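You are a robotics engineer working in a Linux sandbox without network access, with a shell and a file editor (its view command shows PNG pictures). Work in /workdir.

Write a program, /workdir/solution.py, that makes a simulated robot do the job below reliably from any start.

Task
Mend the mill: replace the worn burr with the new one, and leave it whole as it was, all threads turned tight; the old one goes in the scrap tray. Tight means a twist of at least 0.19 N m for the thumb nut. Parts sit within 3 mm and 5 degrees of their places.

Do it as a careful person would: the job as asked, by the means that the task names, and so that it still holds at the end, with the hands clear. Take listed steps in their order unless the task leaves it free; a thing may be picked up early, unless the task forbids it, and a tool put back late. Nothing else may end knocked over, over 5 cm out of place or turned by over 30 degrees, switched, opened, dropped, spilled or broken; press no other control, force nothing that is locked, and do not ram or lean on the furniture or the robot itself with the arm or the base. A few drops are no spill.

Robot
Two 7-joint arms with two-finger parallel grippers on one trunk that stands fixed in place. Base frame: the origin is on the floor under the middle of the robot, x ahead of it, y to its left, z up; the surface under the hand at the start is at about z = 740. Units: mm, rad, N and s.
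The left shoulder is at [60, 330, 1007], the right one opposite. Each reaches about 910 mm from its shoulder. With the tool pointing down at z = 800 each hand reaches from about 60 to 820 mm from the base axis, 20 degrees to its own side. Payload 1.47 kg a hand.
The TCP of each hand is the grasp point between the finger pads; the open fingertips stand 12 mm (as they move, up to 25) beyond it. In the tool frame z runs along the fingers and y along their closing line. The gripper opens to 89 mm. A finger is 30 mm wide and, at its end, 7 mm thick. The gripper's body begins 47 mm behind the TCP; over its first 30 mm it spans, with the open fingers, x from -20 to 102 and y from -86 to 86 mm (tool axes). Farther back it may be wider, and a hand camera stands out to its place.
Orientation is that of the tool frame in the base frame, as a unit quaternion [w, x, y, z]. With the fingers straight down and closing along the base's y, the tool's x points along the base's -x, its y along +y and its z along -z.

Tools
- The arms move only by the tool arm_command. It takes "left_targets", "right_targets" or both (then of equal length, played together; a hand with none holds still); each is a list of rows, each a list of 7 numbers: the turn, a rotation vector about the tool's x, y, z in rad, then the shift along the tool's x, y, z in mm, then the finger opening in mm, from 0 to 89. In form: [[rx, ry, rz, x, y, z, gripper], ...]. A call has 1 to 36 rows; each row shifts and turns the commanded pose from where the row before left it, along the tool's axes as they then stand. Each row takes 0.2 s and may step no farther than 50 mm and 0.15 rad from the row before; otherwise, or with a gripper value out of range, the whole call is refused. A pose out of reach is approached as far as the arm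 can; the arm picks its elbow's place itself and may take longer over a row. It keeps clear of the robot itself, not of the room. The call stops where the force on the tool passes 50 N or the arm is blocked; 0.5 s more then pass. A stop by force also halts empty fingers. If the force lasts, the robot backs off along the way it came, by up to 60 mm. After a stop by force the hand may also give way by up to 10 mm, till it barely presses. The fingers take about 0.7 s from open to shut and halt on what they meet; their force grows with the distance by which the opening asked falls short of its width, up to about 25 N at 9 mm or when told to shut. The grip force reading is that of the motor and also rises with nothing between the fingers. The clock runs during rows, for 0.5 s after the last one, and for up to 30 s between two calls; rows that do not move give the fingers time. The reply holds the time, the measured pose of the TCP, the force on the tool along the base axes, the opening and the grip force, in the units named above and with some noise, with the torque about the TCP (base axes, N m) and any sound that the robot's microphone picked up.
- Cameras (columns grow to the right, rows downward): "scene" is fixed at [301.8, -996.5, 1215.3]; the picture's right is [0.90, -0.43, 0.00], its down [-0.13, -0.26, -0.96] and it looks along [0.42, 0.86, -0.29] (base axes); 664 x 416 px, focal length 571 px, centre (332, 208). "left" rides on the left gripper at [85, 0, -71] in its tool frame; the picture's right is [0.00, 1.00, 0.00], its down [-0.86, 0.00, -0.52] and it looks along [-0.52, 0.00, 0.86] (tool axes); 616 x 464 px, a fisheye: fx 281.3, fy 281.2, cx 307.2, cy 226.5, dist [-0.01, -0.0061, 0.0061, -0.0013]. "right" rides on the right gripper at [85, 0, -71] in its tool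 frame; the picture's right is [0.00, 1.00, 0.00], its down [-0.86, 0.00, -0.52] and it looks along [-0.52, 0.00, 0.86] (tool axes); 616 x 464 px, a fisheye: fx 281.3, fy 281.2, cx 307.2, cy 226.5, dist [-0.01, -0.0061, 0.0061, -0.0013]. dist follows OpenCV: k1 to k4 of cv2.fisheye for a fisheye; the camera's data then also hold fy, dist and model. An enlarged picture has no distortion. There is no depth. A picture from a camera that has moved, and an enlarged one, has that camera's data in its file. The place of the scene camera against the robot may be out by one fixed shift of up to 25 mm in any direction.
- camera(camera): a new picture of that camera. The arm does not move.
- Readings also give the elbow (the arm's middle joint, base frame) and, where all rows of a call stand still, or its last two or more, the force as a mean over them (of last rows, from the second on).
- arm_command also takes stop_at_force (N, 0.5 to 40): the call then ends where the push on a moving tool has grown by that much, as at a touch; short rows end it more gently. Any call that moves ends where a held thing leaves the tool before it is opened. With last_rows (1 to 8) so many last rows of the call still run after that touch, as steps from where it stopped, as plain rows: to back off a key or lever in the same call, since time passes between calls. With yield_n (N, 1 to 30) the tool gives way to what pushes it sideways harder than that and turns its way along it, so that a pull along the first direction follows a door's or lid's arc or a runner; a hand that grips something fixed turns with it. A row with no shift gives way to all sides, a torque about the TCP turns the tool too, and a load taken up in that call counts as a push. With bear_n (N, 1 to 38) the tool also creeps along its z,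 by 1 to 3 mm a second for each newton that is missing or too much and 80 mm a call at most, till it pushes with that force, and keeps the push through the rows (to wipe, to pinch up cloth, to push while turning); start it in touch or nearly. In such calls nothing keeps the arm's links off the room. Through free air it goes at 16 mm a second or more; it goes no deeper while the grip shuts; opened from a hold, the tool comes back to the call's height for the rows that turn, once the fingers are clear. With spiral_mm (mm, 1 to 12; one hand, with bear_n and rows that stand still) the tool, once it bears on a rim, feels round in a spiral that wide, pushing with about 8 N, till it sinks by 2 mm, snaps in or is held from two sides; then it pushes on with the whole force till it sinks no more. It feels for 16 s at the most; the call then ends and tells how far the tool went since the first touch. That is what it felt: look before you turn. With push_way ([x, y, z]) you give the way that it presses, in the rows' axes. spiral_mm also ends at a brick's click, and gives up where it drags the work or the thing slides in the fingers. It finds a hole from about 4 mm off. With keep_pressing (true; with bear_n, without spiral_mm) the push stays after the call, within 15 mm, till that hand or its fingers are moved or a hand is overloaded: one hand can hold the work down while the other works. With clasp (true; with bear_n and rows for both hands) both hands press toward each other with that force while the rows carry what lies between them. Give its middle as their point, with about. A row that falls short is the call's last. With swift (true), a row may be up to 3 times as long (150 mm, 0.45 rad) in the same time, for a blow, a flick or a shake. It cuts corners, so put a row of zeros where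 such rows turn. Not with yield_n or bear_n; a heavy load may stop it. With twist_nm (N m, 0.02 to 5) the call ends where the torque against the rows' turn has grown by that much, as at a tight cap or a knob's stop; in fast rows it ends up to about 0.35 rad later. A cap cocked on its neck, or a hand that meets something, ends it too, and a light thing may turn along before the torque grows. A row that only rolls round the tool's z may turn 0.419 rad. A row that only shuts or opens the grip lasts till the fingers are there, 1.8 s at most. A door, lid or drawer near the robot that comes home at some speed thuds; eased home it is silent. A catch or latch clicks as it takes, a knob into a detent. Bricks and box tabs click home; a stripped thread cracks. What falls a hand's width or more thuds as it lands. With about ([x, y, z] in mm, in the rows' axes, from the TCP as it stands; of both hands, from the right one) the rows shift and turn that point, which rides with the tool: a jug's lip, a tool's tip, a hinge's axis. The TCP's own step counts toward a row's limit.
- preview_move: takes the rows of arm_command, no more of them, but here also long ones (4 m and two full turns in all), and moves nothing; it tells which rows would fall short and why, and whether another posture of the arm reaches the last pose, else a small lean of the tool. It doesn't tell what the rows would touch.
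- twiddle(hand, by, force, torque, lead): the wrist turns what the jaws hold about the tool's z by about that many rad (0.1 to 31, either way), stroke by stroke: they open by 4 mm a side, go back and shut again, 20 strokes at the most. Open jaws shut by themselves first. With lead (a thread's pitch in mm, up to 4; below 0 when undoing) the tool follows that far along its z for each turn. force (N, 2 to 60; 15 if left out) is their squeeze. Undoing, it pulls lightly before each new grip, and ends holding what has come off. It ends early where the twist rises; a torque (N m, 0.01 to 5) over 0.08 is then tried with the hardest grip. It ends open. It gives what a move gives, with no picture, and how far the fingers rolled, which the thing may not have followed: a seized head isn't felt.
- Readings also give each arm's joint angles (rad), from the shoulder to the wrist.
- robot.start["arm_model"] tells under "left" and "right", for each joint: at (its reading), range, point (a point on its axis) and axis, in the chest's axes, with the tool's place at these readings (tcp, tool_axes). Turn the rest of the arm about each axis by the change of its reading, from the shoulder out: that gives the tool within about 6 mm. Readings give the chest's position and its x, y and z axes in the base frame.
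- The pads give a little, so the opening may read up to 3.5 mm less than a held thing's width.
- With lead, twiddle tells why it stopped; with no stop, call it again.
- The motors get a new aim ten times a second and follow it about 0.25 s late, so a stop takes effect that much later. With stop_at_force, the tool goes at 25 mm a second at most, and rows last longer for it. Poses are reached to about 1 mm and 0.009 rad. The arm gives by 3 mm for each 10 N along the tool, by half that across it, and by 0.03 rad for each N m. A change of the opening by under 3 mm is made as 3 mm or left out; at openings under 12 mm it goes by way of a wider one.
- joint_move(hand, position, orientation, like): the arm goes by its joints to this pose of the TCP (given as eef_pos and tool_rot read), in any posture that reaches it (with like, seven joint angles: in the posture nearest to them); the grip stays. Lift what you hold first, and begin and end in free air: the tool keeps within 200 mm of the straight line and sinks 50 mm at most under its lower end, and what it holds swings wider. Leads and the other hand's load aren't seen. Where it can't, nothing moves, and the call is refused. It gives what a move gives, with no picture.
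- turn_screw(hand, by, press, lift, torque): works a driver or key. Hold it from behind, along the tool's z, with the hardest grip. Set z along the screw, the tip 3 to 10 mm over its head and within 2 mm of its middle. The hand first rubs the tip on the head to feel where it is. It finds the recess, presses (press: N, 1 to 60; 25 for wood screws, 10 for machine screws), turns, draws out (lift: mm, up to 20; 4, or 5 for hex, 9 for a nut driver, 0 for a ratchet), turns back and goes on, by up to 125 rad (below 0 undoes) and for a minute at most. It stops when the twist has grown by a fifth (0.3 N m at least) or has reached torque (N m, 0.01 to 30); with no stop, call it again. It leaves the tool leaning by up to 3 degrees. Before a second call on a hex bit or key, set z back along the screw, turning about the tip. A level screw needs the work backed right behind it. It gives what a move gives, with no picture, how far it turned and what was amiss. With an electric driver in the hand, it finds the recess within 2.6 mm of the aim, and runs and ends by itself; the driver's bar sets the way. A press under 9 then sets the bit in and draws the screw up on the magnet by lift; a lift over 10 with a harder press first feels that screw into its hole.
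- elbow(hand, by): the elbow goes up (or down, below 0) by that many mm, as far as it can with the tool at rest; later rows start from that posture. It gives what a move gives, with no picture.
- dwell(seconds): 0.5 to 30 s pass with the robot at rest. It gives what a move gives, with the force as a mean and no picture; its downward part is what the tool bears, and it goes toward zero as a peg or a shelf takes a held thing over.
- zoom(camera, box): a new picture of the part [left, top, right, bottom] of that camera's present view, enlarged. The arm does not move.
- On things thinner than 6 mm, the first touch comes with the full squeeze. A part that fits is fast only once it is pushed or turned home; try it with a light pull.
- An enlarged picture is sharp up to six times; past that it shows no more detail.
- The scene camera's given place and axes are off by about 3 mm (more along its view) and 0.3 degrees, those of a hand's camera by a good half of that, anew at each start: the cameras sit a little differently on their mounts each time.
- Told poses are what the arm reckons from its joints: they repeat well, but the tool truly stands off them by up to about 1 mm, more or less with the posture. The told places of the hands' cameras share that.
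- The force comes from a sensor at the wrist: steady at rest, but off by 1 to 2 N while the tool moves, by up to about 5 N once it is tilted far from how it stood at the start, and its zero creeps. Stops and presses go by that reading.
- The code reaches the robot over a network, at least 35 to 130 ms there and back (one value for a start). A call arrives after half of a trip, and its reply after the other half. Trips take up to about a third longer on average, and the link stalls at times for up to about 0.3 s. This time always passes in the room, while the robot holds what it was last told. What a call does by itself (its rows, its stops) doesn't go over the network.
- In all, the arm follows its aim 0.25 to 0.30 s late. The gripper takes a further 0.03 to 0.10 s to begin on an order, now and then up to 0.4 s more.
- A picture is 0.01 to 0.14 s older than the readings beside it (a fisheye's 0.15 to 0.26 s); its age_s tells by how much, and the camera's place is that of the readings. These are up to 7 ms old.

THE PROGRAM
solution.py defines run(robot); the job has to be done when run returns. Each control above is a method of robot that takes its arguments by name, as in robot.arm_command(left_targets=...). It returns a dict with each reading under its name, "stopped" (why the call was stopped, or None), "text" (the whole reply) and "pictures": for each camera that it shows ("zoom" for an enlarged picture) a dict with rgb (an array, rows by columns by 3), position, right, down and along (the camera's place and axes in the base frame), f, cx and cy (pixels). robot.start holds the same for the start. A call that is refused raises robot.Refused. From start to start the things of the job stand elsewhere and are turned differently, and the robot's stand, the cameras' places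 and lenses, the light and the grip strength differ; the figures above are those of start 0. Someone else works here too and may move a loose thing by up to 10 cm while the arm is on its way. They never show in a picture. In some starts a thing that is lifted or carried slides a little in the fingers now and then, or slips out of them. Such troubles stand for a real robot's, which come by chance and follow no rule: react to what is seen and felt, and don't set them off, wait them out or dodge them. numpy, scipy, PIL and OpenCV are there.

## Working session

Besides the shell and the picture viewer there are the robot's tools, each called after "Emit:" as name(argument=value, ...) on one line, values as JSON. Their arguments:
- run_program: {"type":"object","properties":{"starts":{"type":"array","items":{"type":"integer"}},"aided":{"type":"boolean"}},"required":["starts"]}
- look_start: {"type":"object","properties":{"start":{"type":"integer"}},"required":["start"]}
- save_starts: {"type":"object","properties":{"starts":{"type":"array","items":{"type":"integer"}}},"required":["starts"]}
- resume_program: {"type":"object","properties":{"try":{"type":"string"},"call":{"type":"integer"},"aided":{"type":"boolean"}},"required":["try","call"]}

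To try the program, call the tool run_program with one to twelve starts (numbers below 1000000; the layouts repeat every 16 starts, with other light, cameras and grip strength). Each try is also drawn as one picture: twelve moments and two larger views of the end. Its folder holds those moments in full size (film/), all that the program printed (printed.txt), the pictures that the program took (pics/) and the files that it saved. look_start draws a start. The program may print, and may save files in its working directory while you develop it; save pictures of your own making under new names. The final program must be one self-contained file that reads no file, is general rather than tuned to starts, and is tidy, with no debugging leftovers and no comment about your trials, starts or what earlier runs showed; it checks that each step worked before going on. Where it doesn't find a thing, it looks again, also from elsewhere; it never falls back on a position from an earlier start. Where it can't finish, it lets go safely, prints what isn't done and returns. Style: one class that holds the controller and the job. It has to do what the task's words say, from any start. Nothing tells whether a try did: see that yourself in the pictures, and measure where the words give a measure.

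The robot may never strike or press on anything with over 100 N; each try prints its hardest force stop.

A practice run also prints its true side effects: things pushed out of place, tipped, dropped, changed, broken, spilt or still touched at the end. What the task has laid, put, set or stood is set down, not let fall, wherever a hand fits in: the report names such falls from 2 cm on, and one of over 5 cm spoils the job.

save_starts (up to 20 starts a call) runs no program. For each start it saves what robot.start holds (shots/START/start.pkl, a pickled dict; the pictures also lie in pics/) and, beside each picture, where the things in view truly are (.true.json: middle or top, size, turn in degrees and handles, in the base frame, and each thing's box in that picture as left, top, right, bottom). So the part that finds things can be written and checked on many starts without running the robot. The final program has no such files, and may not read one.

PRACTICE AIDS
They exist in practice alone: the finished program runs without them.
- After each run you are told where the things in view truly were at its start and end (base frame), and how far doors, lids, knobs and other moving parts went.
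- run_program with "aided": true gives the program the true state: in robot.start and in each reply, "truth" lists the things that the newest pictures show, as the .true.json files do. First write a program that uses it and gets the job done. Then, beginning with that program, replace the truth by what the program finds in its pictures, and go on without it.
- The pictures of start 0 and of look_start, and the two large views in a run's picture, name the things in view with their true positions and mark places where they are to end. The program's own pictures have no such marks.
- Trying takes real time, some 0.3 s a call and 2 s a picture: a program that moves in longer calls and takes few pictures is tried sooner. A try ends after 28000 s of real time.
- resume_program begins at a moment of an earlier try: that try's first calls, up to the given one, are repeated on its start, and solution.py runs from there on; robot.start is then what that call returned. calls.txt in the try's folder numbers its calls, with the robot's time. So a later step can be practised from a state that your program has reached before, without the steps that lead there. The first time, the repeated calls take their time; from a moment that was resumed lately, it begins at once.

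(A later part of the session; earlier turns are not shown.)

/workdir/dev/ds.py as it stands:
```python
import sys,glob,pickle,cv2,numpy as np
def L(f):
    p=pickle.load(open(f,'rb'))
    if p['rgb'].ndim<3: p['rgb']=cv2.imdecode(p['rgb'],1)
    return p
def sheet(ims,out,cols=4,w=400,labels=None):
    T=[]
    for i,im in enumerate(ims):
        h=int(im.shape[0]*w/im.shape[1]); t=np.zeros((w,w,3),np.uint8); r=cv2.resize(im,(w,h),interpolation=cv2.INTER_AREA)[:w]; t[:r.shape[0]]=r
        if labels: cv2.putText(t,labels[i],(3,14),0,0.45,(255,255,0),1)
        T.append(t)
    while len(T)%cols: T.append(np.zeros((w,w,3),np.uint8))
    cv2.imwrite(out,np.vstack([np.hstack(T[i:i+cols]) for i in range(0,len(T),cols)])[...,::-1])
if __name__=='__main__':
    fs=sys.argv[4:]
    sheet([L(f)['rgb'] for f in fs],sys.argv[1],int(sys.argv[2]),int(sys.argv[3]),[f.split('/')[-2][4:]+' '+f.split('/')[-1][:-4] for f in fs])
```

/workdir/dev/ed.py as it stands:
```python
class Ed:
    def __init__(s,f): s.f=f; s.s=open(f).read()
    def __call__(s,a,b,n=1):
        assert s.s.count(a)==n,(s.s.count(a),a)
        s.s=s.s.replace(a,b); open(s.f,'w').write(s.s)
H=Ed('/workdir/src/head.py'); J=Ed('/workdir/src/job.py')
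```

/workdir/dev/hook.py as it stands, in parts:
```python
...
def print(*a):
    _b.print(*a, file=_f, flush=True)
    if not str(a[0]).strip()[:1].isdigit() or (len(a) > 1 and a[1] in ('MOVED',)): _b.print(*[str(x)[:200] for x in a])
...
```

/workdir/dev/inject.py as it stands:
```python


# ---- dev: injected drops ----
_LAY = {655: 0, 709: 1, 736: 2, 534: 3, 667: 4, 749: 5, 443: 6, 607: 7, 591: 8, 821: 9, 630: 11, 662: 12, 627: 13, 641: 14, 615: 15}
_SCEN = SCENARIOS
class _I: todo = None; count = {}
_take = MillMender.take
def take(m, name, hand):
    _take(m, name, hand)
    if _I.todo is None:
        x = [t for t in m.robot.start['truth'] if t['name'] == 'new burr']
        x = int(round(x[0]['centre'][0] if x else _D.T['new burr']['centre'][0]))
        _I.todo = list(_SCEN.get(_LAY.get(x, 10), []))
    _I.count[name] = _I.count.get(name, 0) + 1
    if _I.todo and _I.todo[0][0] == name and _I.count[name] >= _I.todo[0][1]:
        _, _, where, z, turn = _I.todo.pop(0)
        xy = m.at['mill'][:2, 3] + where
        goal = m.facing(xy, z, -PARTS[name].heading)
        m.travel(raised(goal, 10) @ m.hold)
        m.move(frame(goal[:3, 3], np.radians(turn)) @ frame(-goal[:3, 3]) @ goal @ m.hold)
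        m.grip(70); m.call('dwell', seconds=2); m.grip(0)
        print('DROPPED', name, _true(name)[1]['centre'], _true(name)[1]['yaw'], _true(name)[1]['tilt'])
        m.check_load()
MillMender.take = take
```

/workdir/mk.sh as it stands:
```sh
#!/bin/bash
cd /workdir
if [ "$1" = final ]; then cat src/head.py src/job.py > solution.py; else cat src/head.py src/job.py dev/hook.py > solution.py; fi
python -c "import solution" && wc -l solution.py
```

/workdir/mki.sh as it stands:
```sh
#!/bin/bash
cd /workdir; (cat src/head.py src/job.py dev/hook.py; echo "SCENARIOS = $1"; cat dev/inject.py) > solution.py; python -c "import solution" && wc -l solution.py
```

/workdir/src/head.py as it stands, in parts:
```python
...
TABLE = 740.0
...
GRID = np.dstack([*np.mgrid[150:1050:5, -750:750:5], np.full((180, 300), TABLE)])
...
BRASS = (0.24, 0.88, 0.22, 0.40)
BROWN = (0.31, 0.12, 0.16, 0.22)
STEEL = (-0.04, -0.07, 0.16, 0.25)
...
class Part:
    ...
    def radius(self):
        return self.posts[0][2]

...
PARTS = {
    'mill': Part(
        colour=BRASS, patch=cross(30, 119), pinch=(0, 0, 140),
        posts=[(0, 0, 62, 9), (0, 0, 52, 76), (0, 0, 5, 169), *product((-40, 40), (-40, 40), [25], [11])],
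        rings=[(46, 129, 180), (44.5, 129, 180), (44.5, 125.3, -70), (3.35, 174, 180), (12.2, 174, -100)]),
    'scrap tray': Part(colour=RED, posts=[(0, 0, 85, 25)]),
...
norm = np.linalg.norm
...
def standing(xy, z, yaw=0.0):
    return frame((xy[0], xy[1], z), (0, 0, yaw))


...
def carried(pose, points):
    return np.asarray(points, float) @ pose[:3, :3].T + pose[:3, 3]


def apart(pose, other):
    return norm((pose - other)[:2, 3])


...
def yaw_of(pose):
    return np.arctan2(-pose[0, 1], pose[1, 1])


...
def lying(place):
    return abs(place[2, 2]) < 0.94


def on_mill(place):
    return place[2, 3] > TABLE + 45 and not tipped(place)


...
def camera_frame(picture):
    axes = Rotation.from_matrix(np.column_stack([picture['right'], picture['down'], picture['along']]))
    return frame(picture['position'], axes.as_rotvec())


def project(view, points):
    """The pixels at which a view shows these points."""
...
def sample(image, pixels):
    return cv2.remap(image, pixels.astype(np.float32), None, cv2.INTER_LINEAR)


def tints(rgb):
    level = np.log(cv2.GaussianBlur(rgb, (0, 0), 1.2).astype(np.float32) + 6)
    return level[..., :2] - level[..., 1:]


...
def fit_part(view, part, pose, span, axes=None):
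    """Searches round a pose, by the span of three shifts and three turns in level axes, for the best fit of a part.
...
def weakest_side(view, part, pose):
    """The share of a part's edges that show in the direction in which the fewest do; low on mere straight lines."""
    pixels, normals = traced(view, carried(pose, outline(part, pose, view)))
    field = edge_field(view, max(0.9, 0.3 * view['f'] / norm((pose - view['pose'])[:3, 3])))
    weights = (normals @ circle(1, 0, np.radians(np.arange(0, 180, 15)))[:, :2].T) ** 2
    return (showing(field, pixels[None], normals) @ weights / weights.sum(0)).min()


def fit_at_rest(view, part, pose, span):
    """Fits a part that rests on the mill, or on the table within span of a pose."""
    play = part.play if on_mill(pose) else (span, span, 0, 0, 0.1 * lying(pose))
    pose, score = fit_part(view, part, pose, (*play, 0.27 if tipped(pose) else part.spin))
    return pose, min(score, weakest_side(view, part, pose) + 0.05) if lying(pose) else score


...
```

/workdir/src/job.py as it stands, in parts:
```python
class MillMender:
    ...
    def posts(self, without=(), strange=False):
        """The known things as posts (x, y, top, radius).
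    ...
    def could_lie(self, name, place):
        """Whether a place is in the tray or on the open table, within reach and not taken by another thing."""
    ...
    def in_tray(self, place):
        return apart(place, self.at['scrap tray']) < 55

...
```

```bash
cd /workdir && cat > dev/p3.py <<'EOF'
from ed import *
J('''    def could_lie(self, name, place):
        """Whether a place is in the tray or on the open table, within reach and not taken by another thing."""
''', '''    def could_lie(self, name, place, spacing):
        """Whether a place is within reach, not ruled out, and off other things by this share of the joint radius."""
''')
J("< 0.55 * (posts[:, 3] + part.radius))", "< spacing * (posts[:, 3] + part.radius))")
J("""        open_table = (self.bare & (norm(GRID[..., :2] - xy, axis=-1) < 50)).sum() > (130 if lying(place) else 50)
""", "")
J("return reached and doubts < 2 and not taken.any() and (open_table or self.in_tray(place))", "return reached and doubts < 2 and not taken.any()")
J("""        likely = name == 'mill' or self.could_lie(name, pose)
""", """        open_table = self.bare[around(carried(pose, (0, 0, part.heart[2])), 50)].sum() > (130 if lying(pose) else 50)
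        likely = name == 'mill' or self.could_lie(name, pose, 0.55) and (open_table or self.in_tray(pose))
""")
J("""            points = [near[:3, 3], *small_things(view, part.colour, self.bare)] if self.upset and part.rests else []
            spots = [standing(point, TABLE, yaw) for point in points]
            for spot in sorted(spots, key=lambda spot: -apart(spot, near)):
                if place is not None or not self.could_lie(name, spot):
""", """            spots = self.spots(view, part, near) if self.upset and part.rests else []
            for spot in spots:
                if place is not None or not self.could_lie(name, spot, 0.35):
""")
J('''    def locate(self, name, near, hand):
''', '''    def spots(self, view, part, near):
        """Where a part last was and where a view shows something like it, the farthest places first."""
        points = [near[:3, 3], *small_things(view, part.colour, self.bare | around(self.at['mill'][:3, 3], 120))]
        return sorted((standing(point, TABLE, yaw_of(near)) for point in points), key=lambda spot: -apart(spot, near))

    def locate(self, name, near, hand):
''')
J("""            spots = self.spots(view, part, near) if self.upset and part.rests else []
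            for spot in spots:
""", """            for spot in self.spots(view, part, near) if self.upset and part.rests else []:
""")
J("self.bare &= norm((GRID - goal[:3, 3])[..., :2], axis=-1) > 40", "self.bare &= ~around(goal[:3, 3], 40)")
H('''def turn_of(pose):
''', '''def around(point, radius):
    """The cells of the table's grid that lie within a radius of a point."""
    return norm(GRID[..., :2] - point[:2], axis=-1) < radius


def turn_of(pose):
''')
H('def small_things(view, colour, once_bare):\n    """The places of small things of this colour that lie where the table was once seen bare."""',
  'def small_things(view, colour, area):\n    """The places of small things of this colour that lie on the table within an area of its grid."""')
H("& once_bare & ~bare", "& area & ~bare")
K=Ed('/workdir/dev/hook.py')
K("lambda m, r, n, p: (lambda k:", "lambda m, r, n, p, s: (lambda k:")
EOF
cd dev && python p3.py; cd ..; ./mk.sh; awk 'length>120' src/*.py; cat > dev/t24.py <<'EOF'
import sys, json, cv2, numpy as np, glob, re
exec(open('/workdir/src/head.py').read())
np.set_printoptions(precision=0,suppress=True,linewidth=200)
def load(f):
    j=json.load(open(f[:-4]+'.json')); j['rgb']=cv2.imread(f)[...,::-1].copy(); j['pose']=camera_frame(j); return j
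d='runs/039_start8'
bare=cv2.imread(d+'/bare.png',0)[::-1,::-1]>0
fs=[f for f in sorted(glob.glob(d+'/pics/*_right.png'))]
v=load(fs[2]); px=project(v,GRID[20:-10,20:-20]); lit=sample(v['rgb'],px).max(-1)>60
tint=np.median(sample(tints(v['rgb']),px)[lit],0)
for f in fs[3:12]:
    v=load(f); v['table']=tint
    if v.get('model')!='fisheye': continue
    print(f,np.array(v['position']))
    for c in (BROWN,STEEL,BRASS): print('   ',[p[:2] for p in small_things(v,c,bare|around(np.array([630,40]),120))])
EOF
python dev/t24.py
```

```text
1386 solution.py
runs/039_start8/pics/047_right.png [ 628.  -25. 1110.]
    [array([630., -58.])]
    [array([244., 138.]), array([721., -25.]), array([ 748., -207.])]
    []
runs/039_start8/pics/182_right.png [ 628.   -6. 1111.]
    [array([ 467., -141.]), array([661., -27.])]
    [array([ 204., -237.]), array([264., 155.]), array([482., -92.]), array([484.,  49.]), array([596., -62.]), array([ 744., -199.])]
    [array([474.,  52.]), array([579.,  39.])]
runs/039_start8/pics/190_right.png [ 649.  -16. 1111.]
    [array([ 467., -140.]), array([661., -26.])]
    [array([205.,  29.]), array([253., 150.]), array([391., 133.]), array([482., -91.]), array([482.,  49.]), array([598., -62.]), array([721., -25.]), array([ 747., -207.])]
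    [array([474.,  52.]), array([577.,  31.])]
runs/039_start8/pics/198_right.png [ 450.  -15. 1110.]
    [array([ 476., -141.]), array([667., -28.])]
    [array([475., -88.]), array([479.,  56.]), array([589., -61.]), array([ 756., -285.])]
    [array([475.,  52.])]
runs/039_start8/pics/204_right.png [ 628.   -6. 1111.]
    [array([ 467., -141.]), array([662., -27.])]
    [array([265., 156.]), array([482., -92.]), array([485.,  50.]), array([596., -60.]), array([ 743., -193.]), array([ 765., -278.])]
    [array([474.,  52.]), array([579.,  39.])]
runs/039_start8/pics/212_right.png [ 584.  137. 1110.]
    [array([ 470., -145.]), array([665., -44.])]
    [array([234., 301.]), array([416., 194.]), array([480., -92.]), array([483.,  53.]), array([ 586., -106.]), array([596., -56.]), array([ 767., -296.]), array([ 790., -393.])]
    [array([371., 180.]), array([474.,  52.]), array([585.,  39.])]
runs/039_start8/pics/219_right.png [ 649. -214. 1110.]
    [array([ 466., -131.])]
    [array([ 246., -585.]), array([ 456., -564.]), array([ 481., -122.]), array([ 745., -206.]), array([ 790., -399.]), array([ 879., -556.]), array([ 865., -451.]), array([ 993., -491.])]
    []
runs/039_start8/pics/224_right.png [ 682.  -63. 1110.]
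    [array([ 465., -138.]), array([661., -26.])]
    [array([482., -93.]), array([480.,  51.]), array([627.,   3.]), array([598., -63.]), array([721., -27.]), array([ 747., -199.])]
    [array([474.,  51.])]
runs/039_start8/pics/230_right.png [ 449.  184. 1111.]
    [array([ 476., -148.]), array([667., -51.])]
    [array([424., 209.]), array([477., -93.]), array([475.,  64.]), array([593., -55.]), array([ 604., -108.])]
    [array([393., 175.]), array([475.,  50.])]
```

```bash
cd /workdir && ./mki.sh "{8: [('worn burr',1,(0,-130),815,(60,0,0))], 0: [('worn burr',1,(-40,20),920,(0,0,0)), ('new burr',1,(-20,-45),920,(0,0,0))], 1: [('new burr',1,(10,-50),920,(0,0,0))], 2: [('worn burr',1,(-50,-20),920,(0,0,0))], 3: [('new burr',1,(-35,-35),920,(0,0,0))], 4: [('worn burr',1,(-20,55),920,(0,0,0)), ('new burr',1,(-55,0),920,(0,0,0))], 5: [('new burr',1,(25,-45),920,(0,0,0))], 12: [('worn burr',1,(-60,25),920,(0,0,0)), ('new burr',1,(0,-62),920,(0,0,0))], 13: [('new burr',1,(-30,-55),920,(0,0,0))], 14: [('worn burr',1,(0,45),920,(0,0,0))], 15: [('new burr',1,(-45,-45),920,(0,0,0))], 9: [('new burr',1,(20,-40),920,(0,0,0))]}"
```

```text
1411 solution.py
```

Emit:
run_program(starts=[8,16,17,18,19,20,21,12,13,14,15,25], aided=true)

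```text
start 8: the program ran to its end; ended at 438 s after 288 calls; force stops 0; side effects: none; picture: runs/040_start8/film.png
truly, at the start (base frame, mm): new burr middle [591.0, -83.0, 763.0], turned 66.0 degrees; brass hopper middle [630.0, 40.0, 839.0], turned -90.0 degrees; mill crank middle [630.0, -3.0, 902.0], turned -90.0 degrees; thumb nut middle [630.0, 40.0, 905.0], turned -90.0 degrees; worn burr middle [630.0, 40.0, 828.0], turned -90.0 degrees; scrap top [431.0, 402.0, 744.0], turned -85.0 degrees
truly, at the end (base frame, mm): new burr middle [591.0, -83.0, 763.0], turned 66.0 degrees; brass hopper middle [402.0, 174.0, 770.0], turned -90.0 degrees; mill crank middle [477.0, -93.0, 759.0], turned -89.0 degrees; thumb nut middle [476.0, 52.0, 748.0], turned -59.0 degrees; worn burr middle [658.0, -24.0, 761.0], turned 14.0 degrees; scrap top [431.0, 402.0, 744.0], turned -85.0 degrees; scrap tray middle [431.0, 402.0, 752.0], turned -85.0 degrees; leaflet middle [856.0, -214.0, 873.0], turned -76.0 degrees
DROPPED worn burr [658.0, -24.0, 761.0] 14.0 96
Trying again: the worn burr is not in the fingers.
Stopped: the worn burr is nowhere to be seen. Not done: take off the worn burr, put the worn burr in the scrap tray, fit the new burr, fit the hopper, fit the crank, fit the thumb nut.

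start 16: the program ran to its end; ended at 759 s after 440 calls; force stops 0; side effects: none; picture: runs/040_start16/film.png
truly, at the start (base frame, mm): new burr middle [655.0, -271.0, 763.0], turned -21.0 degrees; brass hopper middle [680.0, -110.0, 839.0], turned -90.0 degrees; mill crank middle [680.0, -153.0, 902.0], turned -90.0 degrees; thumb nut middle [680.0, -110.0, 905.0], turned -90.0 degrees; worn burr middle [680.0, -110.0, 828.0], turned -90.0 degrees; scrap top [583.0, 268.0, 744.0], turned -121.0 degrees
truly, at the end (base frame, mm): new burr middle [680.0, -111.0, 828.0], turned 136.0 degrees; brass hopper middle [680.0, -110.0, 839.0], turned -95.0 degrees; mill crank middle [680.0, -153.0, 902.0], turned -91.0 degrees; thumb nut middle [680.0, -110.0, 905.0], turned -26.0 degrees; worn burr middle [585.0, 268.0, 767.0], turned -90.0 degrees; scrap top [583.0, 268.0, 744.0], turned -121.0 degrees; scrap tray middle [583.0, 268.0, 752.0], turned -121.0 degrees
DROPPED worn burr [524.0, -24.0, 763.0] -50.0 0
Trying again: the worn burr is not in the fingers.
 314.6 MOVED worn burr [427.0, -150.0, 763.0] -> [ 419. -116.  763.] -93.0 0
 315.8 MOVED worn burr [419.0, -116.0, 763.0] -> [410. -78. 763.] -95.0 0
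Trying again: the worn burr is not where it was.
DROPPED new burr [625.0, -271.0, 757.0] -1.0 107
Trying again: the new burr is not in the fingers.
 495.5 MOVED new burr [651.0, -400.0, 772.0] -> [ 650. -402.  763.] 136.0 0
The mill is mended.

start 17: the program ran to its end; ended at 733 s after 457 calls; force stops 0; side effects: none; picture: runs/040_start17/film.png
truly, at the start (base frame, mm): new burr middle [709.0, -311.0, 763.0], turned 55.0 degrees; brass hopper middle [630.0, -110.0, 839.0], turned -90.0 degrees; mill crank middle [630.0, -153.0, 902.0], turned -90.0 degrees; thumb nut middle [630.0, -110.0, 905.0], turned -90.0 degrees; worn burr middle [630.0, -110.0, 828.0], turned -90.0 degrees; scrap top [536.0, 254.0, 744.0], turned -85.0 degrees; scrap tray middle [536.0, 254.0, 752.0], turned -85.0 degrees
truly, at the end (base frame, mm): new burr middle [630.0, -110.0, 828.0], turned -90.0 degrees; brass hopper middle [630.0, -109.0, 839.0], turned -90.0 degrees; mill crank middle [629.0, -153.0, 902.0], turned -91.0 degrees; thumb nut middle [630.0, -110.0, 905.0], turned -16.0 degrees; worn burr middle [538.0, 255.0, 767.0], turned -68.0 degrees; scrap top [536.0, 254.0, 744.0], turned -85.0 degrees; scrap tray middle [536.0, 254.0, 752.0], turned -85.0 degrees
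Trying again: the worn burr is not in the fingers.
DROPPED new burr [720.0, -289.0, 757.0] 65.0 107
Trying again: the new burr is not in the fingers.
 425.2 MOVED new burr [577.0, -424.0, 772.0] -> [ 574. -441.  763.] -82.0 0
Trying again: the new burr is not in the fingers.
Trying again: the new burr is not in the fingers.
The mill is mended.

start 18: the program ran to its end; ended at 670 s after 400 calls; force stops 0; side effects: none; picture: runs/040_start18/film.png
truly, at the start (base frame, mm): new burr middle [736.0, -70.0, 763.0], turned -176.0 degrees; brass hopper middle [630.0, -10.0, 839.0], turned -90.0 degrees; mill crank middle [630.0, -53.0, 902.0], turned -90.0 degrees; thumb nut middle [630.0, -10.0, 905.0], turned -90.0 degrees; worn burr middle [630.0, -10.0, 828.0], turned -90.0 degrees; scrap top [476.0, 399.0, 744.0], turned -76.0 degrees; scrap tray middle [476.0, 399.0, 752.0], turned -76.0 degrees
truly, at the end (base frame, mm): new burr middle [630.0, -10.0, 828.0], turned -159.0 degrees; brass hopper middle [631.0, -10.0, 839.0], turned -91.0 degrees; mill crank middle [629.0, -53.0, 902.0], turned -91.0 degrees; thumb nut middle [630.0, -10.0, 905.0], turned -55.0 degrees; worn burr middle [479.0, 402.0, 761.0], turned 178.0 degrees; scrap top [476.0, 398.0, 744.0], turned -76.0 degrees; scrap tray middle [476.0, 398.0, 752.0], turned -76.0 degrees
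DROPPED worn burr [341.0, -46.0, 757.0] 106.0 107
Trying again: the worn burr is not in the fingers.
Trying again: the thumb nut is not in the fingers.
The mill is mended.

start 19: the program ran to its end; ended at 717 s after 432 calls; force stops 0; side effects: none; picture: runs/040_start19/film.png
truly, at the start (base frame, mm): new burr middle [534.0, -170.0, 763.0], turned 54.0 degrees; brass hopper middle [630.0, -60.0, 839.0], turned -90.0 degrees; mill crank middle [630.0, -103.0, 902.0], turned -90.0 degrees; thumb nut middle [630.0, -60.0, 905.0], turned -90.0 degrees; worn burr middle [630.0, -60.0, 828.0], turned -90.0 degrees; scrap top [622.0, 381.0, 744.0], turned -87.0 degrees
truly, at the end (base frame, mm): new burr middle [630.0, -60.0, 828.0], turned 98.0 degrees; brass hopper middle [630.0, -60.0, 839.0], turned -72.0 degrees; mill crank middle [629.0, -103.0, 902.0], turned -91.0 degrees; thumb nut middle [630.0, -60.0, 905.0], turned -72.0 degrees; worn burr middle [624.0, 379.0, 767.0], turned -90.0 degrees; scrap top [622.0, 381.0, 744.0], turned -87.0 degrees; scrap tray middle [622.0, 381.0, 752.0], turned -87.0 degrees; leaflet middle [865.0, -378.0, 873.0], turned -97.0 degrees
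Trying again: the thumb nut is not in the fingers.
 137.1 MOVED thumb nut [484.0, -47.0, 748.0] -> [494. -44. 748.] -56.0 0
DROPPED new burr [610.0, -359.0, 757.0] 77.0 107
Trying again: the new burr is not in the fingers.
 444.7 MOVED new burr [476.0, -399.0, 772.0] -> [ 475. -407.  763.] 99.0 0
The mill is mended.

start 20: the program ran to its end; ended at 788 s after 445 calls; force stops 0; side effects: none; picture: runs/040_start20/film.png
truly, at the start (base frame, mm): new burr middle [667.0, -224.0, 763.0], turned 15.0 degrees; brass hopper middle [630.0, -10.0, 839.0], turned -90.0 degrees; mill crank middle [630.0, -53.0, 902.0], turned -90.0 degrees; thumb nut middle [630.0, -10.0, 905.0], turned -90.0 degrees; worn burr middle [630.0, -10.0, 828.0], turned -90.0 degrees; scrap top [562.0, 376.0, 744.0], turned -68.0 degrees
truly, at the end (base frame, mm): new burr middle [630.0, -10.0, 828.0], turned -180.0 degrees; brass hopper middle [630.0, -8.0, 839.0], turned -90.0 degrees; mill crank middle [630.0, -53.0, 902.0], turned -90.0 degrees; thumb nut middle [630.0, -10.0, 905.0], turned -79.0 degrees; worn burr middle [563.0, 375.0, 767.0], turned 175.0 degrees; scrap top [562.0, 376.0, 744.0], turned -68.0 degrees; scrap tray middle [562.0, 376.0, 752.0], turned -68.0 degrees; leaflet middle [873.0, -258.0, 873.0], turned -96.0 degrees
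DROPPED worn burr [845.0, 121.0, 763.0] 96.0 0
Trying again: the worn burr is not in the fingers.
 351.2 MOVED worn burr [326.0, -25.0, 763.0] -> [327.  31. 763.] 176.0 0
Trying again: the worn burr is not in the fingers.
Trying again: the new burr is not in the fingers.
 519.5 MOVED new burr [600.0, -324.0, 772.0] -> [ 600. -346.  763.] -180.0 0
The mill is mended.

start 21: the program ran to its end; ended at 806 s after 493 calls; force stops 0; side effects: none; picture: runs/040_start21/film.png
truly, at the start (base frame, mm): new burr middle [749.0, -268.0, 763.0], turned 0.0 degrees; brass hopper middle [630.0, -60.0, 839.0], turned -90.0 degrees; mill crank middle [630.0, -103.0, 902.0], turned -90.0 degrees; thumb nut middle [630.0, -60.0, 905.0], turned -90.0 degrees; worn burr middle [630.0, -60.0, 828.0], turned -90.0 degrees; scrap top [596.0, 276.0, 744.0], turned -113.0 degrees
truly, at the end (base frame, mm): new burr middle [630.0, -60.0, 828.0], turned -54.0 degrees; brass hopper middle [631.0, -60.0, 839.0], turned -92.0 degrees; mill crank middle [630.0, -103.0, 902.0], turned -91.0 degrees; thumb nut middle [630.0, -60.0, 905.0], turned -52.0 degrees; worn burr middle [597.0, 277.0, 767.0], turned -90.0 degrees; scrap top [596.0, 276.0, 744.0], turned -113.0 degrees; scrap tray middle [596.0, 276.0, 752.0], turned -113.0 degrees
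DROPPED new burr [754.0, -159.0, 757.0] -169.0 107
Trying again: the new burr is not in the fingers.
Trying again: no hand reaches the place.
Trying again: no hand reaches the place.
Trying again: no hand reaches the place.
 430.2 MOVED new burr [754.0, -158.0, 757.0] -> [ 711. -183.  760.] -168.0 107
 493.7 MOVED new burr [400.0, 122.0, 764.0] -> [406. 118. 757.] -169.0 107
Trying again: the new burr does not stand upright yet.
 545.4 MOVED new burr [401.0, 98.0, 772.0] -> [398. 100. 763.] -55.0 0
The mill is mended.

start 12: the program ran to its end; ended at 649 s after 391 calls; force stops 0; side effects: none; picture: runs/040_start12/film.png
truly, at the start (base frame, mm): new burr middle [662.0, -217.0, 763.0], turned 18.0 degrees; brass hopper middle [630.0, -110.0, 839.0], turned -90.0 degrees; mill crank middle [630.0, -153.0, 902.0], turned -90.0 degrees; thumb nut middle [630.0, -110.0, 905.0], turned -90.0 degrees; worn burr middle [630.0, -110.0, 828.0], turned -90.0 degrees; scrap top [413.0, 194.0, 744.0], turned -128.0 degrees; scrap tray middle [413.0, 194.0, 752.0], turned -128.0 degrees
truly, at the end (base frame, mm): new burr middle [630.0, -110.0, 828.0], turned 130.0 degrees; brass hopper middle [629.0, -109.0, 839.0], turned -91.0 degrees; mill crank middle [630.0, -153.0, 902.0], turned -91.0 degrees; thumb nut middle [630.0, -110.0, 905.0], turned -8.0 degrees; worn burr middle [414.0, 199.0, 761.0], turned -1.0 degrees; scrap top [413.0, 194.0, 744.0], turned -128.0 degrees; scrap tray middle [413.0, 194.0, 752.0], turned -128.0 degrees
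DROPPED worn burr [506.0, -4.0, 757.0] -65.0 107
Trying again: the worn burr is not in the fingers.
 375.2 MOVED leaflet [934.0, -387.0, 873.0] -> [ 946. -389.  873.] -96.0 0
DROPPED new burr [824.0, -271.0, 763.0] 73.0 0
Trying again: the new burr is not in the fingers.
The mill is mended.

start 13: the program ran to its end; ended at 611 s after 353 calls; force stops 0; side effects: none; picture: runs/040_start13/film.png
truly, at the start (base frame, mm): new burr middle [627.0, -311.0, 763.0], turned 70.0 degrees; brass hopper middle [680.0, -110.0, 839.0], turned -90.0 degrees; mill crank middle [680.0, -153.0, 902.0], turned -90.0 degrees; thumb nut middle [680.0, -110.0, 905.0], turned -90.0 degrees; worn burr middle [680.0, -110.0, 828.0], turned -90.0 degrees; scrap top [696.0, 260.0, 744.0], turned -138.0 degrees
truly, at the end (base frame, mm): new burr middle [680.0, -111.0, 828.0], turned 98.0 degrees; brass hopper middle [679.0, -110.0, 839.0], turned -88.0 degrees; mill crank middle [680.0, -153.0, 902.0], turned -90.0 degrees; thumb nut middle [680.0, -110.0, 905.0], turned -38.0 degrees; worn burr middle [693.0, 258.0, 767.0], turned -90.0 degrees; scrap top [696.0, 260.0, 744.0], turned -138.0 degrees; scrap tray middle [696.0, 260.0, 752.0], turned -138.0 degrees
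DROPPED new burr [692.0, -253.0, 763.0] 70.0 0
Trying again: the new burr is not in the fingers.
The mill is mended.

start 14: the program ran to its end; ended at 921 s after 550 calls; force stops 0; side effects: none; picture: runs/040_start14/film.png
truly, at the start (base frame, mm): new burr middle [641.0, -121.0, 763.0], turned 180.0 degrees; brass hopper middle [630.0, 40.0, 839.0], turned -90.0 degrees; mill crank middle [630.0, -3.0, 902.0], turned -90.0 degrees; thumb nut middle [630.0, 40.0, 905.0], turned -90.0 degrees; worn burr middle [630.0, 40.0, 828.0], turned -90.0 degrees; scrap top [485.0, 496.0, 744.0], turned -73.0 degrees
truly, at the end (base frame, mm): new burr middle [630.0, 40.0, 828.0], turned 179.0 degrees; brass hopper middle [630.0, 39.0, 839.0], turned -89.0 degrees; mill crank middle [630.0, -3.0, 902.0], turned -90.0 degrees; thumb nut middle [630.0, 40.0, 905.0], turned 47.0 degrees; worn burr middle [485.0, 499.0, 761.0], turned 141.0 degrees; scrap top [485.0, 496.0, 744.0], turned -73.0 degrees; scrap tray middle [485.0, 496.0, 752.0], turned -73.0 degrees
Trying again: the thumb nut is not in the fingers.
 145.4 MOVED thumb nut [630.0, 40.0, 911.0] -> [629.  40. 920.] -10.0 1
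Trying again: the thumb nut is not in the fingers.
 151.8 MOVED thumb nut [486.0, -58.0, 758.0] -> [491. -73. 751.] 122.0 47
 205.3 MOVED thumb nut [424.0, 51.0, 756.0] -> [423.  56. 748.] 39.0 0
DROPPED worn burr [686.0, 358.0, 757.0] 13.0 107
Trying again: the worn burr is not in the fingers.
Trying again: the worn burr is not in the fingers.
Trying again: the thumb nut is not in the fingers.
 694.5 MOVED thumb nut [479.0, 20.0, 754.0] -> [426.  -2. 752.] -117.0 90
The mill is mended.

start 15: the program ran to its end; ended at 572 s after 359 calls; force stops 0; side effects: none; picture: runs/040_start15/film.png
truly, at the start (base frame, mm): new burr middle [615.0, -215.0, 763.0], turned -98.0 degrees; brass hopper middle [630.0, -10.0, 839.0], turned -90.0 degrees; mill crank middle [630.0, -53.0, 902.0], turned -90.0 degrees; thumb nut middle [630.0, -10.0, 905.0], turned -90.0 degrees; worn burr middle [630.0, -10.0, 828.0], turned -90.0 degrees; scrap top [441.0, 332.0, 744.0], turned -76.0 degrees
truly, at the end (base frame, mm): new burr middle [630.0, -10.0, 828.0], turned -73.0 degrees; brass hopper middle [631.0, -9.0, 839.0], turned -87.0 degrees; mill crank middle [630.0, -53.0, 902.0], turned -91.0 degrees; thumb nut middle [630.0, -10.0, 905.0], turned -60.0 degrees; worn burr middle [443.0, 330.0, 767.0], turned -90.0 degrees; scrap top [441.0, 332.0, 744.0], turned -76.0 degrees; scrap tray middle [441.0, 332.0, 752.0], turned -76.0 degrees
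DROPPED new burr [533.0, -26.0, 763.0] -133.0 0
Trying again: the new burr is not in the fingers.
The mill is mended.

start 25: the program ran to its end; ended at 648 s after 389 calls; force stops 0; side effects: none; picture: runs/040_start25/film.png
truly, at the start (base frame, mm): new burr middle [821.0, -169.0, 763.0], turned -142.0 degrees; brass hopper middle [680.0, -160.0, 839.0], turned -90.0 degrees; mill crank middle [680.0, -203.0, 902.0], turned -90.0 degrees; thumb nut middle [680.0, -160.0, 905.0], turned -90.0 degrees; worn burr middle [680.0, -160.0, 828.0], turned -90.0 degrees; scrap top [522.0, 212.0, 744.0], turned -84.0 degrees; scrap tray middle [522.0, 212.0, 752.0], turned -84.0 degrees
truly, at the end (base frame, mm): new burr middle [680.0, -160.0, 828.0], turned -99.0 degrees; brass hopper middle [681.0, -160.0, 839.0], turned -90.0 degrees; mill crank middle [679.0, -203.0, 902.0], turned -91.0 degrees; thumb nut middle [680.0, -160.0, 905.0], turned -24.0 degrees; worn burr middle [523.0, 209.0, 767.0], turned -90.0 degrees; scrap top [522.0, 212.0, 744.0], turned -84.0 degrees; scrap tray middle [522.0, 212.0, 752.0], turned -84.0 degrees; leaflet middle [889.0, -519.0, 873.0], turned -79.0 degrees
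DROPPED new burr [812.0, -224.0, 763.0] -176.0 0
Trying again: the new burr is not in the fingers.
The mill is mended.
```

```bash
cd /workdir; grep -n -A26 "DROPPED" runs/040_start8/log.txt | cut -c1-210; echo; grep -n -B8 -A10 "MOVED leaflet" runs/040_start12/log.txt | cut -c1-230
```

```text
42:DROPPED worn burr [658.0, -24.0, 761.0] 14.0 96
43-Trying again: the worn burr is not in the fingers.
44- 244.3 RECOVER r p [ 629.2 -143.7  842.2] ln 70 tw 1.26 F [ 1.8 -0.3 -1.2] T 0.26 o 0.0 q [-0.7  1.   0.9  1.7  0.7  0.9 -2.2]
45- 254.8    21 find_around worn burr span 130 score 0.54 at [590.2 -81.8 740. ] tilt 0 d [ -8.4 -38.9   0. ] [0. 0. 0.] cerr [-67.8 -57.8   2. ] tilt 96
46- 254.8    22 find worn burr span 3 score 0.43 at [590.2 -81.8 740. ] tilt 0 d [-0.1 -0.   0. ] [0. 0. 0.] cerr [-67.8 -57.8   2. ] tilt 96 alt 0:0.44 110:0.02
47- 254.8    could_lie worn burr [590.2 -81.8] False 122
48- 254.8    23 find worn burr span 3 score 0.20 at [611.9 -68.  758.5] tilt 99 d [ 1.8 -0.1  0.1] [-2.2 -2.2 -0.4] cerr [-30.6 -27.4  -6.1] tilt 96 alt 0:-0.13 100:0.20 110:0.17
49- 268.3    24 find_around worn burr span 130 score 0.56 at [589.9 -81.8 740. ] tilt 0 d [ 54.5 -68.2   0. ] [0. 0. 0.] cerr [-68.1 -57.8   2. ] tilt 96
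50- 268.3    25 find worn burr span 3 score 0.45 at [589.8 -82.2 740. ] tilt 0 d [0. 0. 0.] [0. 0. 0.] cerr [-68.2 -58.2   2. ] tilt 96 alt 0:0.45 110:0.05
51- 268.3    could_lie worn burr [589.8 -82.2] False 126
52- 268.3    26 find worn burr span 3 score 0.51 at [663.3 -49.9 764.5] tilt 107 d [ 0.1 -0.2  0. ] [-0.1 -0.2 -0. ] cerr [ 0.  -4.5 -3.2] tilt 96 alt 0:0.25 110:0.51
53- 281.2    27 find_around worn burr span 130 score 0.52 at [590.2 -81.9 740. ] tilt 0 d [ -8.2 -38.9   0. ] [0. 0. 0.] cerr [-67.8 -57.9   2. ] tilt 96
54- 281.2    28 find worn burr span 3 score 0.44 at [590.3 -82.1 740. ] tilt 0 d [0.2 0.1 0. ] [0. 0. 0.] cerr [-67.7 -58.1   2. ] tilt 96 alt 0:0.45 110:0.02
55- 281.2    could_lie worn burr [590.3 -82.1] False 123
56- 281.2    29 find worn burr span 3 score 0.10 at [660.1 -79.2 757.1] tilt 97 d [ 4.3 -3.3  1.3] [-0.7 -5.7 -0.2] cerr [ -2.8 -33.   -6.8] tilt 96 alt 0:-0.13 100:0.10 110:0.18
57- 293.4    30 find_around worn burr span 130 score 0.54 at [590.1 -81.2 740. ] tilt 0 d [-18.6 -59.9   0. ] [0. 0. 0.] cerr [-67.9 -57.2   2. ] tilt 96
58- 293.4    31 find worn burr span 3 score 0.44 at [589.9 -81.9 740. ] tilt 0 d [-0.  -0.2  0. ] [0. 0. 0.] cerr [-68.1 -57.9   2. ] tilt 96 alt 0:0.45 110:0.03
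59- 293.4    could_lie worn burr [589.9 -81.9] False 124
60- 293.4    32 find worn burr span 3 score 0.11 at [659.1 -78.8 756.4] tilt 96 d [ 3.7 -1.2  1. ] [ 2.2 -4.9  0.4] cerr [ -4.  -32.5  -7.2] tilt 96 alt 0:-0.13 100:0.11 110:0.19
61- 307.9    33 find_around worn burr span 130 score 0.54 at [ 472.3 -132.2  740. ] tilt 0 d [32.1 22.4  0. ] [0. 0. 0.] cerr [-185.7 -108.2    2. ] tilt 96
62- 307.9    34 find worn burr span 3 score 0.37 at [ 473.1 -131.4  740. ] tilt 0 d [-0.1  0.   0. ] [0. 0. 0.] cerr [-184.9 -107.4    2. ] tilt 96 alt 0:0.37 110:0.20
63- 307.9    could_lie worn burr [ 473.1 -131.4] False 317
64- 316.4    35 find_around worn burr span 130 score 0.29 at [667.1 -30.1 740. ] tilt 0 d [130.   17.5   0. ] [0. 0. 0.] cerr [ 9.1 -6.1  2. ] tilt 96
65- 316.4    36 find worn burr span 3 score 0.35 at [650.2 -33.5 761.4] tilt 103 d [-0.7  0.2 -0.5] [0.1 1.  0. ] cerr [ 12.3 -19.4  -4.7] tilt 96 alt 0:0.18 100:0.35 110:0.37
66- 326.2    37 find_around worn burr span 130 score 0.04 at [ 767.1 -191.7  740. ] tilt 0 d [-108.6  116.7    0. ] [0. 0. 0.] cerr [ 109.1 -167.7    2. ] tilt 96
67- 329.7    38 find_around worn burr span 130 score 0.37 at [768.8 -83.5 740. ] tilt 0 d [-16.2 -81.3   0. ] [0. 0. 0.] cerr [110.8 -59.5   2. ] tilt 96
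68- 329.7    39 find worn burr span 3 score 0.06 at [768.9 -85.  740. ] tilt 0 d [-0. -0.  0.] [0. 0. 0.] cerr [110.9 -61.    2. ] tilt 96 alt 0:0.06 110:0.00

65- 344.6    30 find worn burr span 3 score 0.73 at [415.1 178.2 765.1] tilt 108 d [-0.1  0.2 -0.1] [0.1 0.2 0. ] cerr [ 1.5  1.1 -2.9] tilt 107 alt 0:0.20 110:0.74
66- 344.6    tray (array([414.8, 195. , 744. ]), ' err [1.8 1.  0. ] yaw -128.0 tilt None')
67- 355.6    31 find_around new burr span 130 score 0.86 at [ 661.9 -215.2  740. ] tilt 0 d [-0.5 -0.2  0. ] [ 0.  0. -0.] err [-0.1  1.8  0. ] yaw 18.0 tilt 0
68- 355.6    32 find new burr span 8 score 0.85 at [ 661.4 -215.3  740. ] tilt 0 d [ 0.1 -0.5  0. ] [ 0.  0. -0.] err [-0.6  1.7  0. ] yaw 18.0 tilt 0
69- 355.6 PLAN right no 0 heading -70 lean 10 twist 1.74 [ 662.6 -218.8  799.7]
70- 362.3    33 find new burr span 12 score 0.69 at [ 661.7 -215.8  740. ] tilt 0 d [0.5 0.3 0. ] [ 0.  0. -0.] err [-0.3  1.2  0. ] yaw 18.0 tilt 0
71- 362.3 PLAN right no 0 heading -70 lean 10 twist 1.74 [ 662.9 -219.2  799.7]
72- 370.5 TOOK new burr r p [ 663.1 -219.   814.8] ln 10 tw 1.74 F [ 1.   0.  -2.4] T 0.01 o 22.1 q [-0.1  0.7  0.4  1.5 -0.1  1.  -1.7]
73: 375.2 MOVED leaflet [934.0, -387.0, 873.0] -> [ 946. -389.  873.] -96.0 0
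74- 375.2 TEXT heard: thud, thud
75- 379.2 SLID new burr [-3.3 -0.  36.8] [-133.   193.1  198.1] tilt 0 [824.0, -271.0, 763.0] r p [ 629.5 -174.5  980. ] ln 10 tw 1.31 F [ 1.1 -0.2  0.5] T 0.01 o 0.0 q [-0.1  0.4  0.4  1.5  0.   1.2 -1.3]
76-DROPPED new burr [824.0, -271.0, 763.0] 73.0 0
77-Trying again: the new burr is not in the fingers.
78- 379.2 RECOVER r p [ 629.5 -174.5  980. ] ln 10 tw 1.31 F [ 1.1 -0.2  0.5] T 0.01 o 0.0 q [-0.1  0.4  0.4  1.5  0.   1.2 -1.3]
79- 384.2    34 find_around new burr span 130 score 0.70 at [ 489.8 -187.6  740. ] tilt 0 d [  62.5 -126.4    0. ] [ 0.  0. -0.] err [-334.2   83.4    0. ] yaw 73.0 tilt 0
80- 384.2    35 find new burr span 3 score 0.52 at [ 489.8 -188.4  740. ] tilt 0 d [-0.  0.  0.] [0. 0. 0.] err [-334.2   82.6    0. ] yaw 73.0 tilt 0 alt 0:0.53 110:0.33
81- 384.2    could_lie new burr [ 489.8 -188.4] False 311
82- 384.2    36 find new burr span 3 score 0.24 at [ 627.3 -118.3  767. ] tilt 110 d [ 1.3 -0.1  0.5] [ 1.3 -1.9  0.6] err [-196.7  152.7   27. ] yaw 73.0 tilt 0 alt 0:0.14 110:0.47
83- 384.2    could_lie new burr [ 627.3 -118.3] False 0
```

```bash
cd /workdir && nproc && cat > dev/t25.py <<'EOF'
from t1 import *
from multiprocessing import Pool
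cv2.setNumThreads(1)
def refit(v,part,pose,span,tilt,z=0):
    p,s=fit_part(v,part,pose,(span,span,z,0,tilt,0.27))
    return p,min(s,weakest_side(v,part,p)+0.05)
VAR=[(3,0.1,0),(8,0.1,0),(8,0.2,0),(8,0.2,5)]
def one(f):
    v=L(f); n=v['name']
    if not lying(v['found']) or n not in v['truth']: return None
    t=v['truth'][n]; part=PARTS[n]
    err=norm((carried(v['found'],(0,0,23))-t['centre'])[:2])
    out=[]
    for a in VAR:
        p,s=refit(v,part,v['found'],*a)
        out.append((s,norm((carried(p,(0,0,23))-t['centre'])[:2]),np.degrees(np.arccos(p[2,2]))-t['tilt'],norm((carried(p,(0,0,45))-carried(v['found'],(0,0,45)))[:2])))
    return f,err,t['tilt'],v['score'],out
fs=[f for r in ('038','039','040') for f in sorted(glob.glob(f'runs/{r}_*/*_find_*burr.pkl')) if 'around' not in f]
with Pool(4) as P: R=[r for r in P.map(one,fs) if r]
pickle.dump(R,open('dev/t25.pkl','wb'))
T=[r for r in R if r[1]<8 and r[2]>103]; Q=[r for r in R if r[1]<8 and 60<r[2]<=103]; F=[r for r in R if r[1]>30]
print(len(T),len(Q),len(F))
for i,a in enumerate(VAR):
    t=np.array([r[4][i] for r in T]); f=np.array([r[4][i] for r in F])
    print(a,'score',np.percentile(t[:,0],[0,10,50]),'err',np.percentile(t[:,1],[50,90,100]),'tilt',np.percentile(t[:,2],[0,10,50,90,100]),'false',np.percentile(f[:,0],[50,90,99,100]))
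    print('    propped',[('%.2f'%r[4][i][0],'%.1f'%r[4][i][1]) for r in Q])
EOF
time python dev/t25.py
```

```text
2
213 4 247
(3, 0.1, 0) score [0.35 0.45 0.62] err [1.47 2.69 6.03] tilt [-5.08 -1.81 -0.08  1.46  4.  ] false [0.25 0.36 0.48 0.64]
    propped [('0.55', '3.8'), ('0.72', '1.5'), ('0.61', '3.2'), ('0.51', '4.4')]
(8, 0.1, 0) score [0.36 0.45 0.62] err [1.45 2.67 6.26] tilt [-5.82 -1.74 -0.1   1.29  4.4 ] false [0.24 0.36 0.49 0.63]
    propped [('0.57', '3.8'), ('0.74', '1.5'), ('0.62', '3.3'), ('0.50', '4.3')]
(8, 0.2, 0) score [0.36 0.45 0.62] err [1.47 2.68 6.26] tilt [-5.26 -1.74 -0.16  1.08  4.4 ] false [0.24 0.35 0.49 0.64]
    propped [('0.57', '3.8'), ('0.74', '1.5'), ('0.62', '3.3'), ('0.48', '4.9')]
(8, 0.2, 5) score [0.37 0.48 0.64] err [1.49 2.46 5.52] tilt [-4.12 -1.55  0.31  1.03  7.27] false [0.24 0.38 0.52 0.59]
    propped [('0.63', '2.6'), ('0.83', '0.5'), ('0.62', '3.3'), ('0.55', '2.8')]
real	5m48.398s
user	10m39.234s
sys	0m36.135s
```

```bash
cd /workdir && cat > dev/p4.py <<'EOF'
from ed import *
H('''def fit_at_rest(view, part, pose, span):
    """Fits a part that rests on the mill, or on the table within span of a pose."""
    play = part.play if on_mill(pose) else (span, span, 0, 0, 0.1 * lying(pose))
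''', '''def fit_at_rest(view, part, pose, span, prop=0):
    """Fits a part that rests on the mill, or on the table within span of a pose and propped up by at most prop."""
    play = part.play if on_mill(pose) else (span, span, prop, 0, (0.1 + prop / 50) * lying(pose))
''')
J("""        likely = name == 'mill' or""", """        if lying(pose) and not open_table:
            pose, score = fit_at_rest(view, part, pose, 8, prop=5)
        likely = name == 'mill' or""")
EOF
cd dev && python p4.py; cd ..; ./mk.sh; awk 'length>120' src/*.py; grep -n "24[0-9]\.[0-9] s" runs/040_start8/calls.txt | head; cat dev/res.py; grep CAL runs/040_start8/log.txt; grep " tray" runs/040_start8/log.txt
```

```text
1388 solution.py
143:143 240.4 s arm_command
144:144 242.9 s dwell
145:145 244.3 s arm_command
146:146 245.3 s arm_command
147:147 248.0 s arm_command
148:148 248.1 s preview_move
149:149 249.9 s arm_command

# ---- dev: resume ----
def run(robot):
    robot.start.setdefault('pictures', {})
    for h in SIDE: robot.start['pictures'][h] = robot.camera(camera=h)['pictures'][h]
    m = MillMender(robot); _D.m = m
    m.lens['right'] = frame(CAL[:3], np.array(CAL[3:6]) / 1000)
    m.at = {n: standing(v[:2], v[2], np.radians(v[3])) for n, v in AT.items()}
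    for m.hand in SIDE:
        m.unfold(); m.map_table()
    m.look_over(standing((600, -50), TABLE), 'right'); m.map_table()
    for n, put in STEPS: m.shift(n, getattr(m, put))
    m.withdraw(); _end(m, None)
  40.0 CAL [ 0.5 -0.2  1.6] [ 0.6 -4.7  8.2] mill 628.97 39.92 yaw -90.6
   9.5    tray (array([433.6, 402.6, 744. ]), ' err [2.6 0.6 0. ] yaw -85.0 tilt None')
Stopped: the worn burr is nowhere to be seen. Not done: take off the worn burr, put the worn burr in the scrap tray, fit the new burr, fit the hopper, fit the crank, fit the thumb nut.
 437.8 END calls 161 {'new burr': ([591.0, -83.0, 763.0], 66.0, 0), 'brass hopper': ([402.0, 174.0, 770.0], -90.0, 0), 'mill crank': ([477.0, -93.0, 759.0], -89.0, 0), 'thumb nut': ([476.0, 52.0, 748.0], -59.0, 0), 'worn burr': ([658.0, -24.0, 761.0], 14.0, 96), 'scrap tray': ([431.0, 402.0, 752.0], -85.0, 0), 'leaflet': ([856.0, -214.0, 873.0], -76.0, 0)}
```

```bash
cd /workdir && ./mki.sh "{8: [('worn burr',1,(0,-130),815,(60,0,0))]}"
```

```text
1413 solution.py
```

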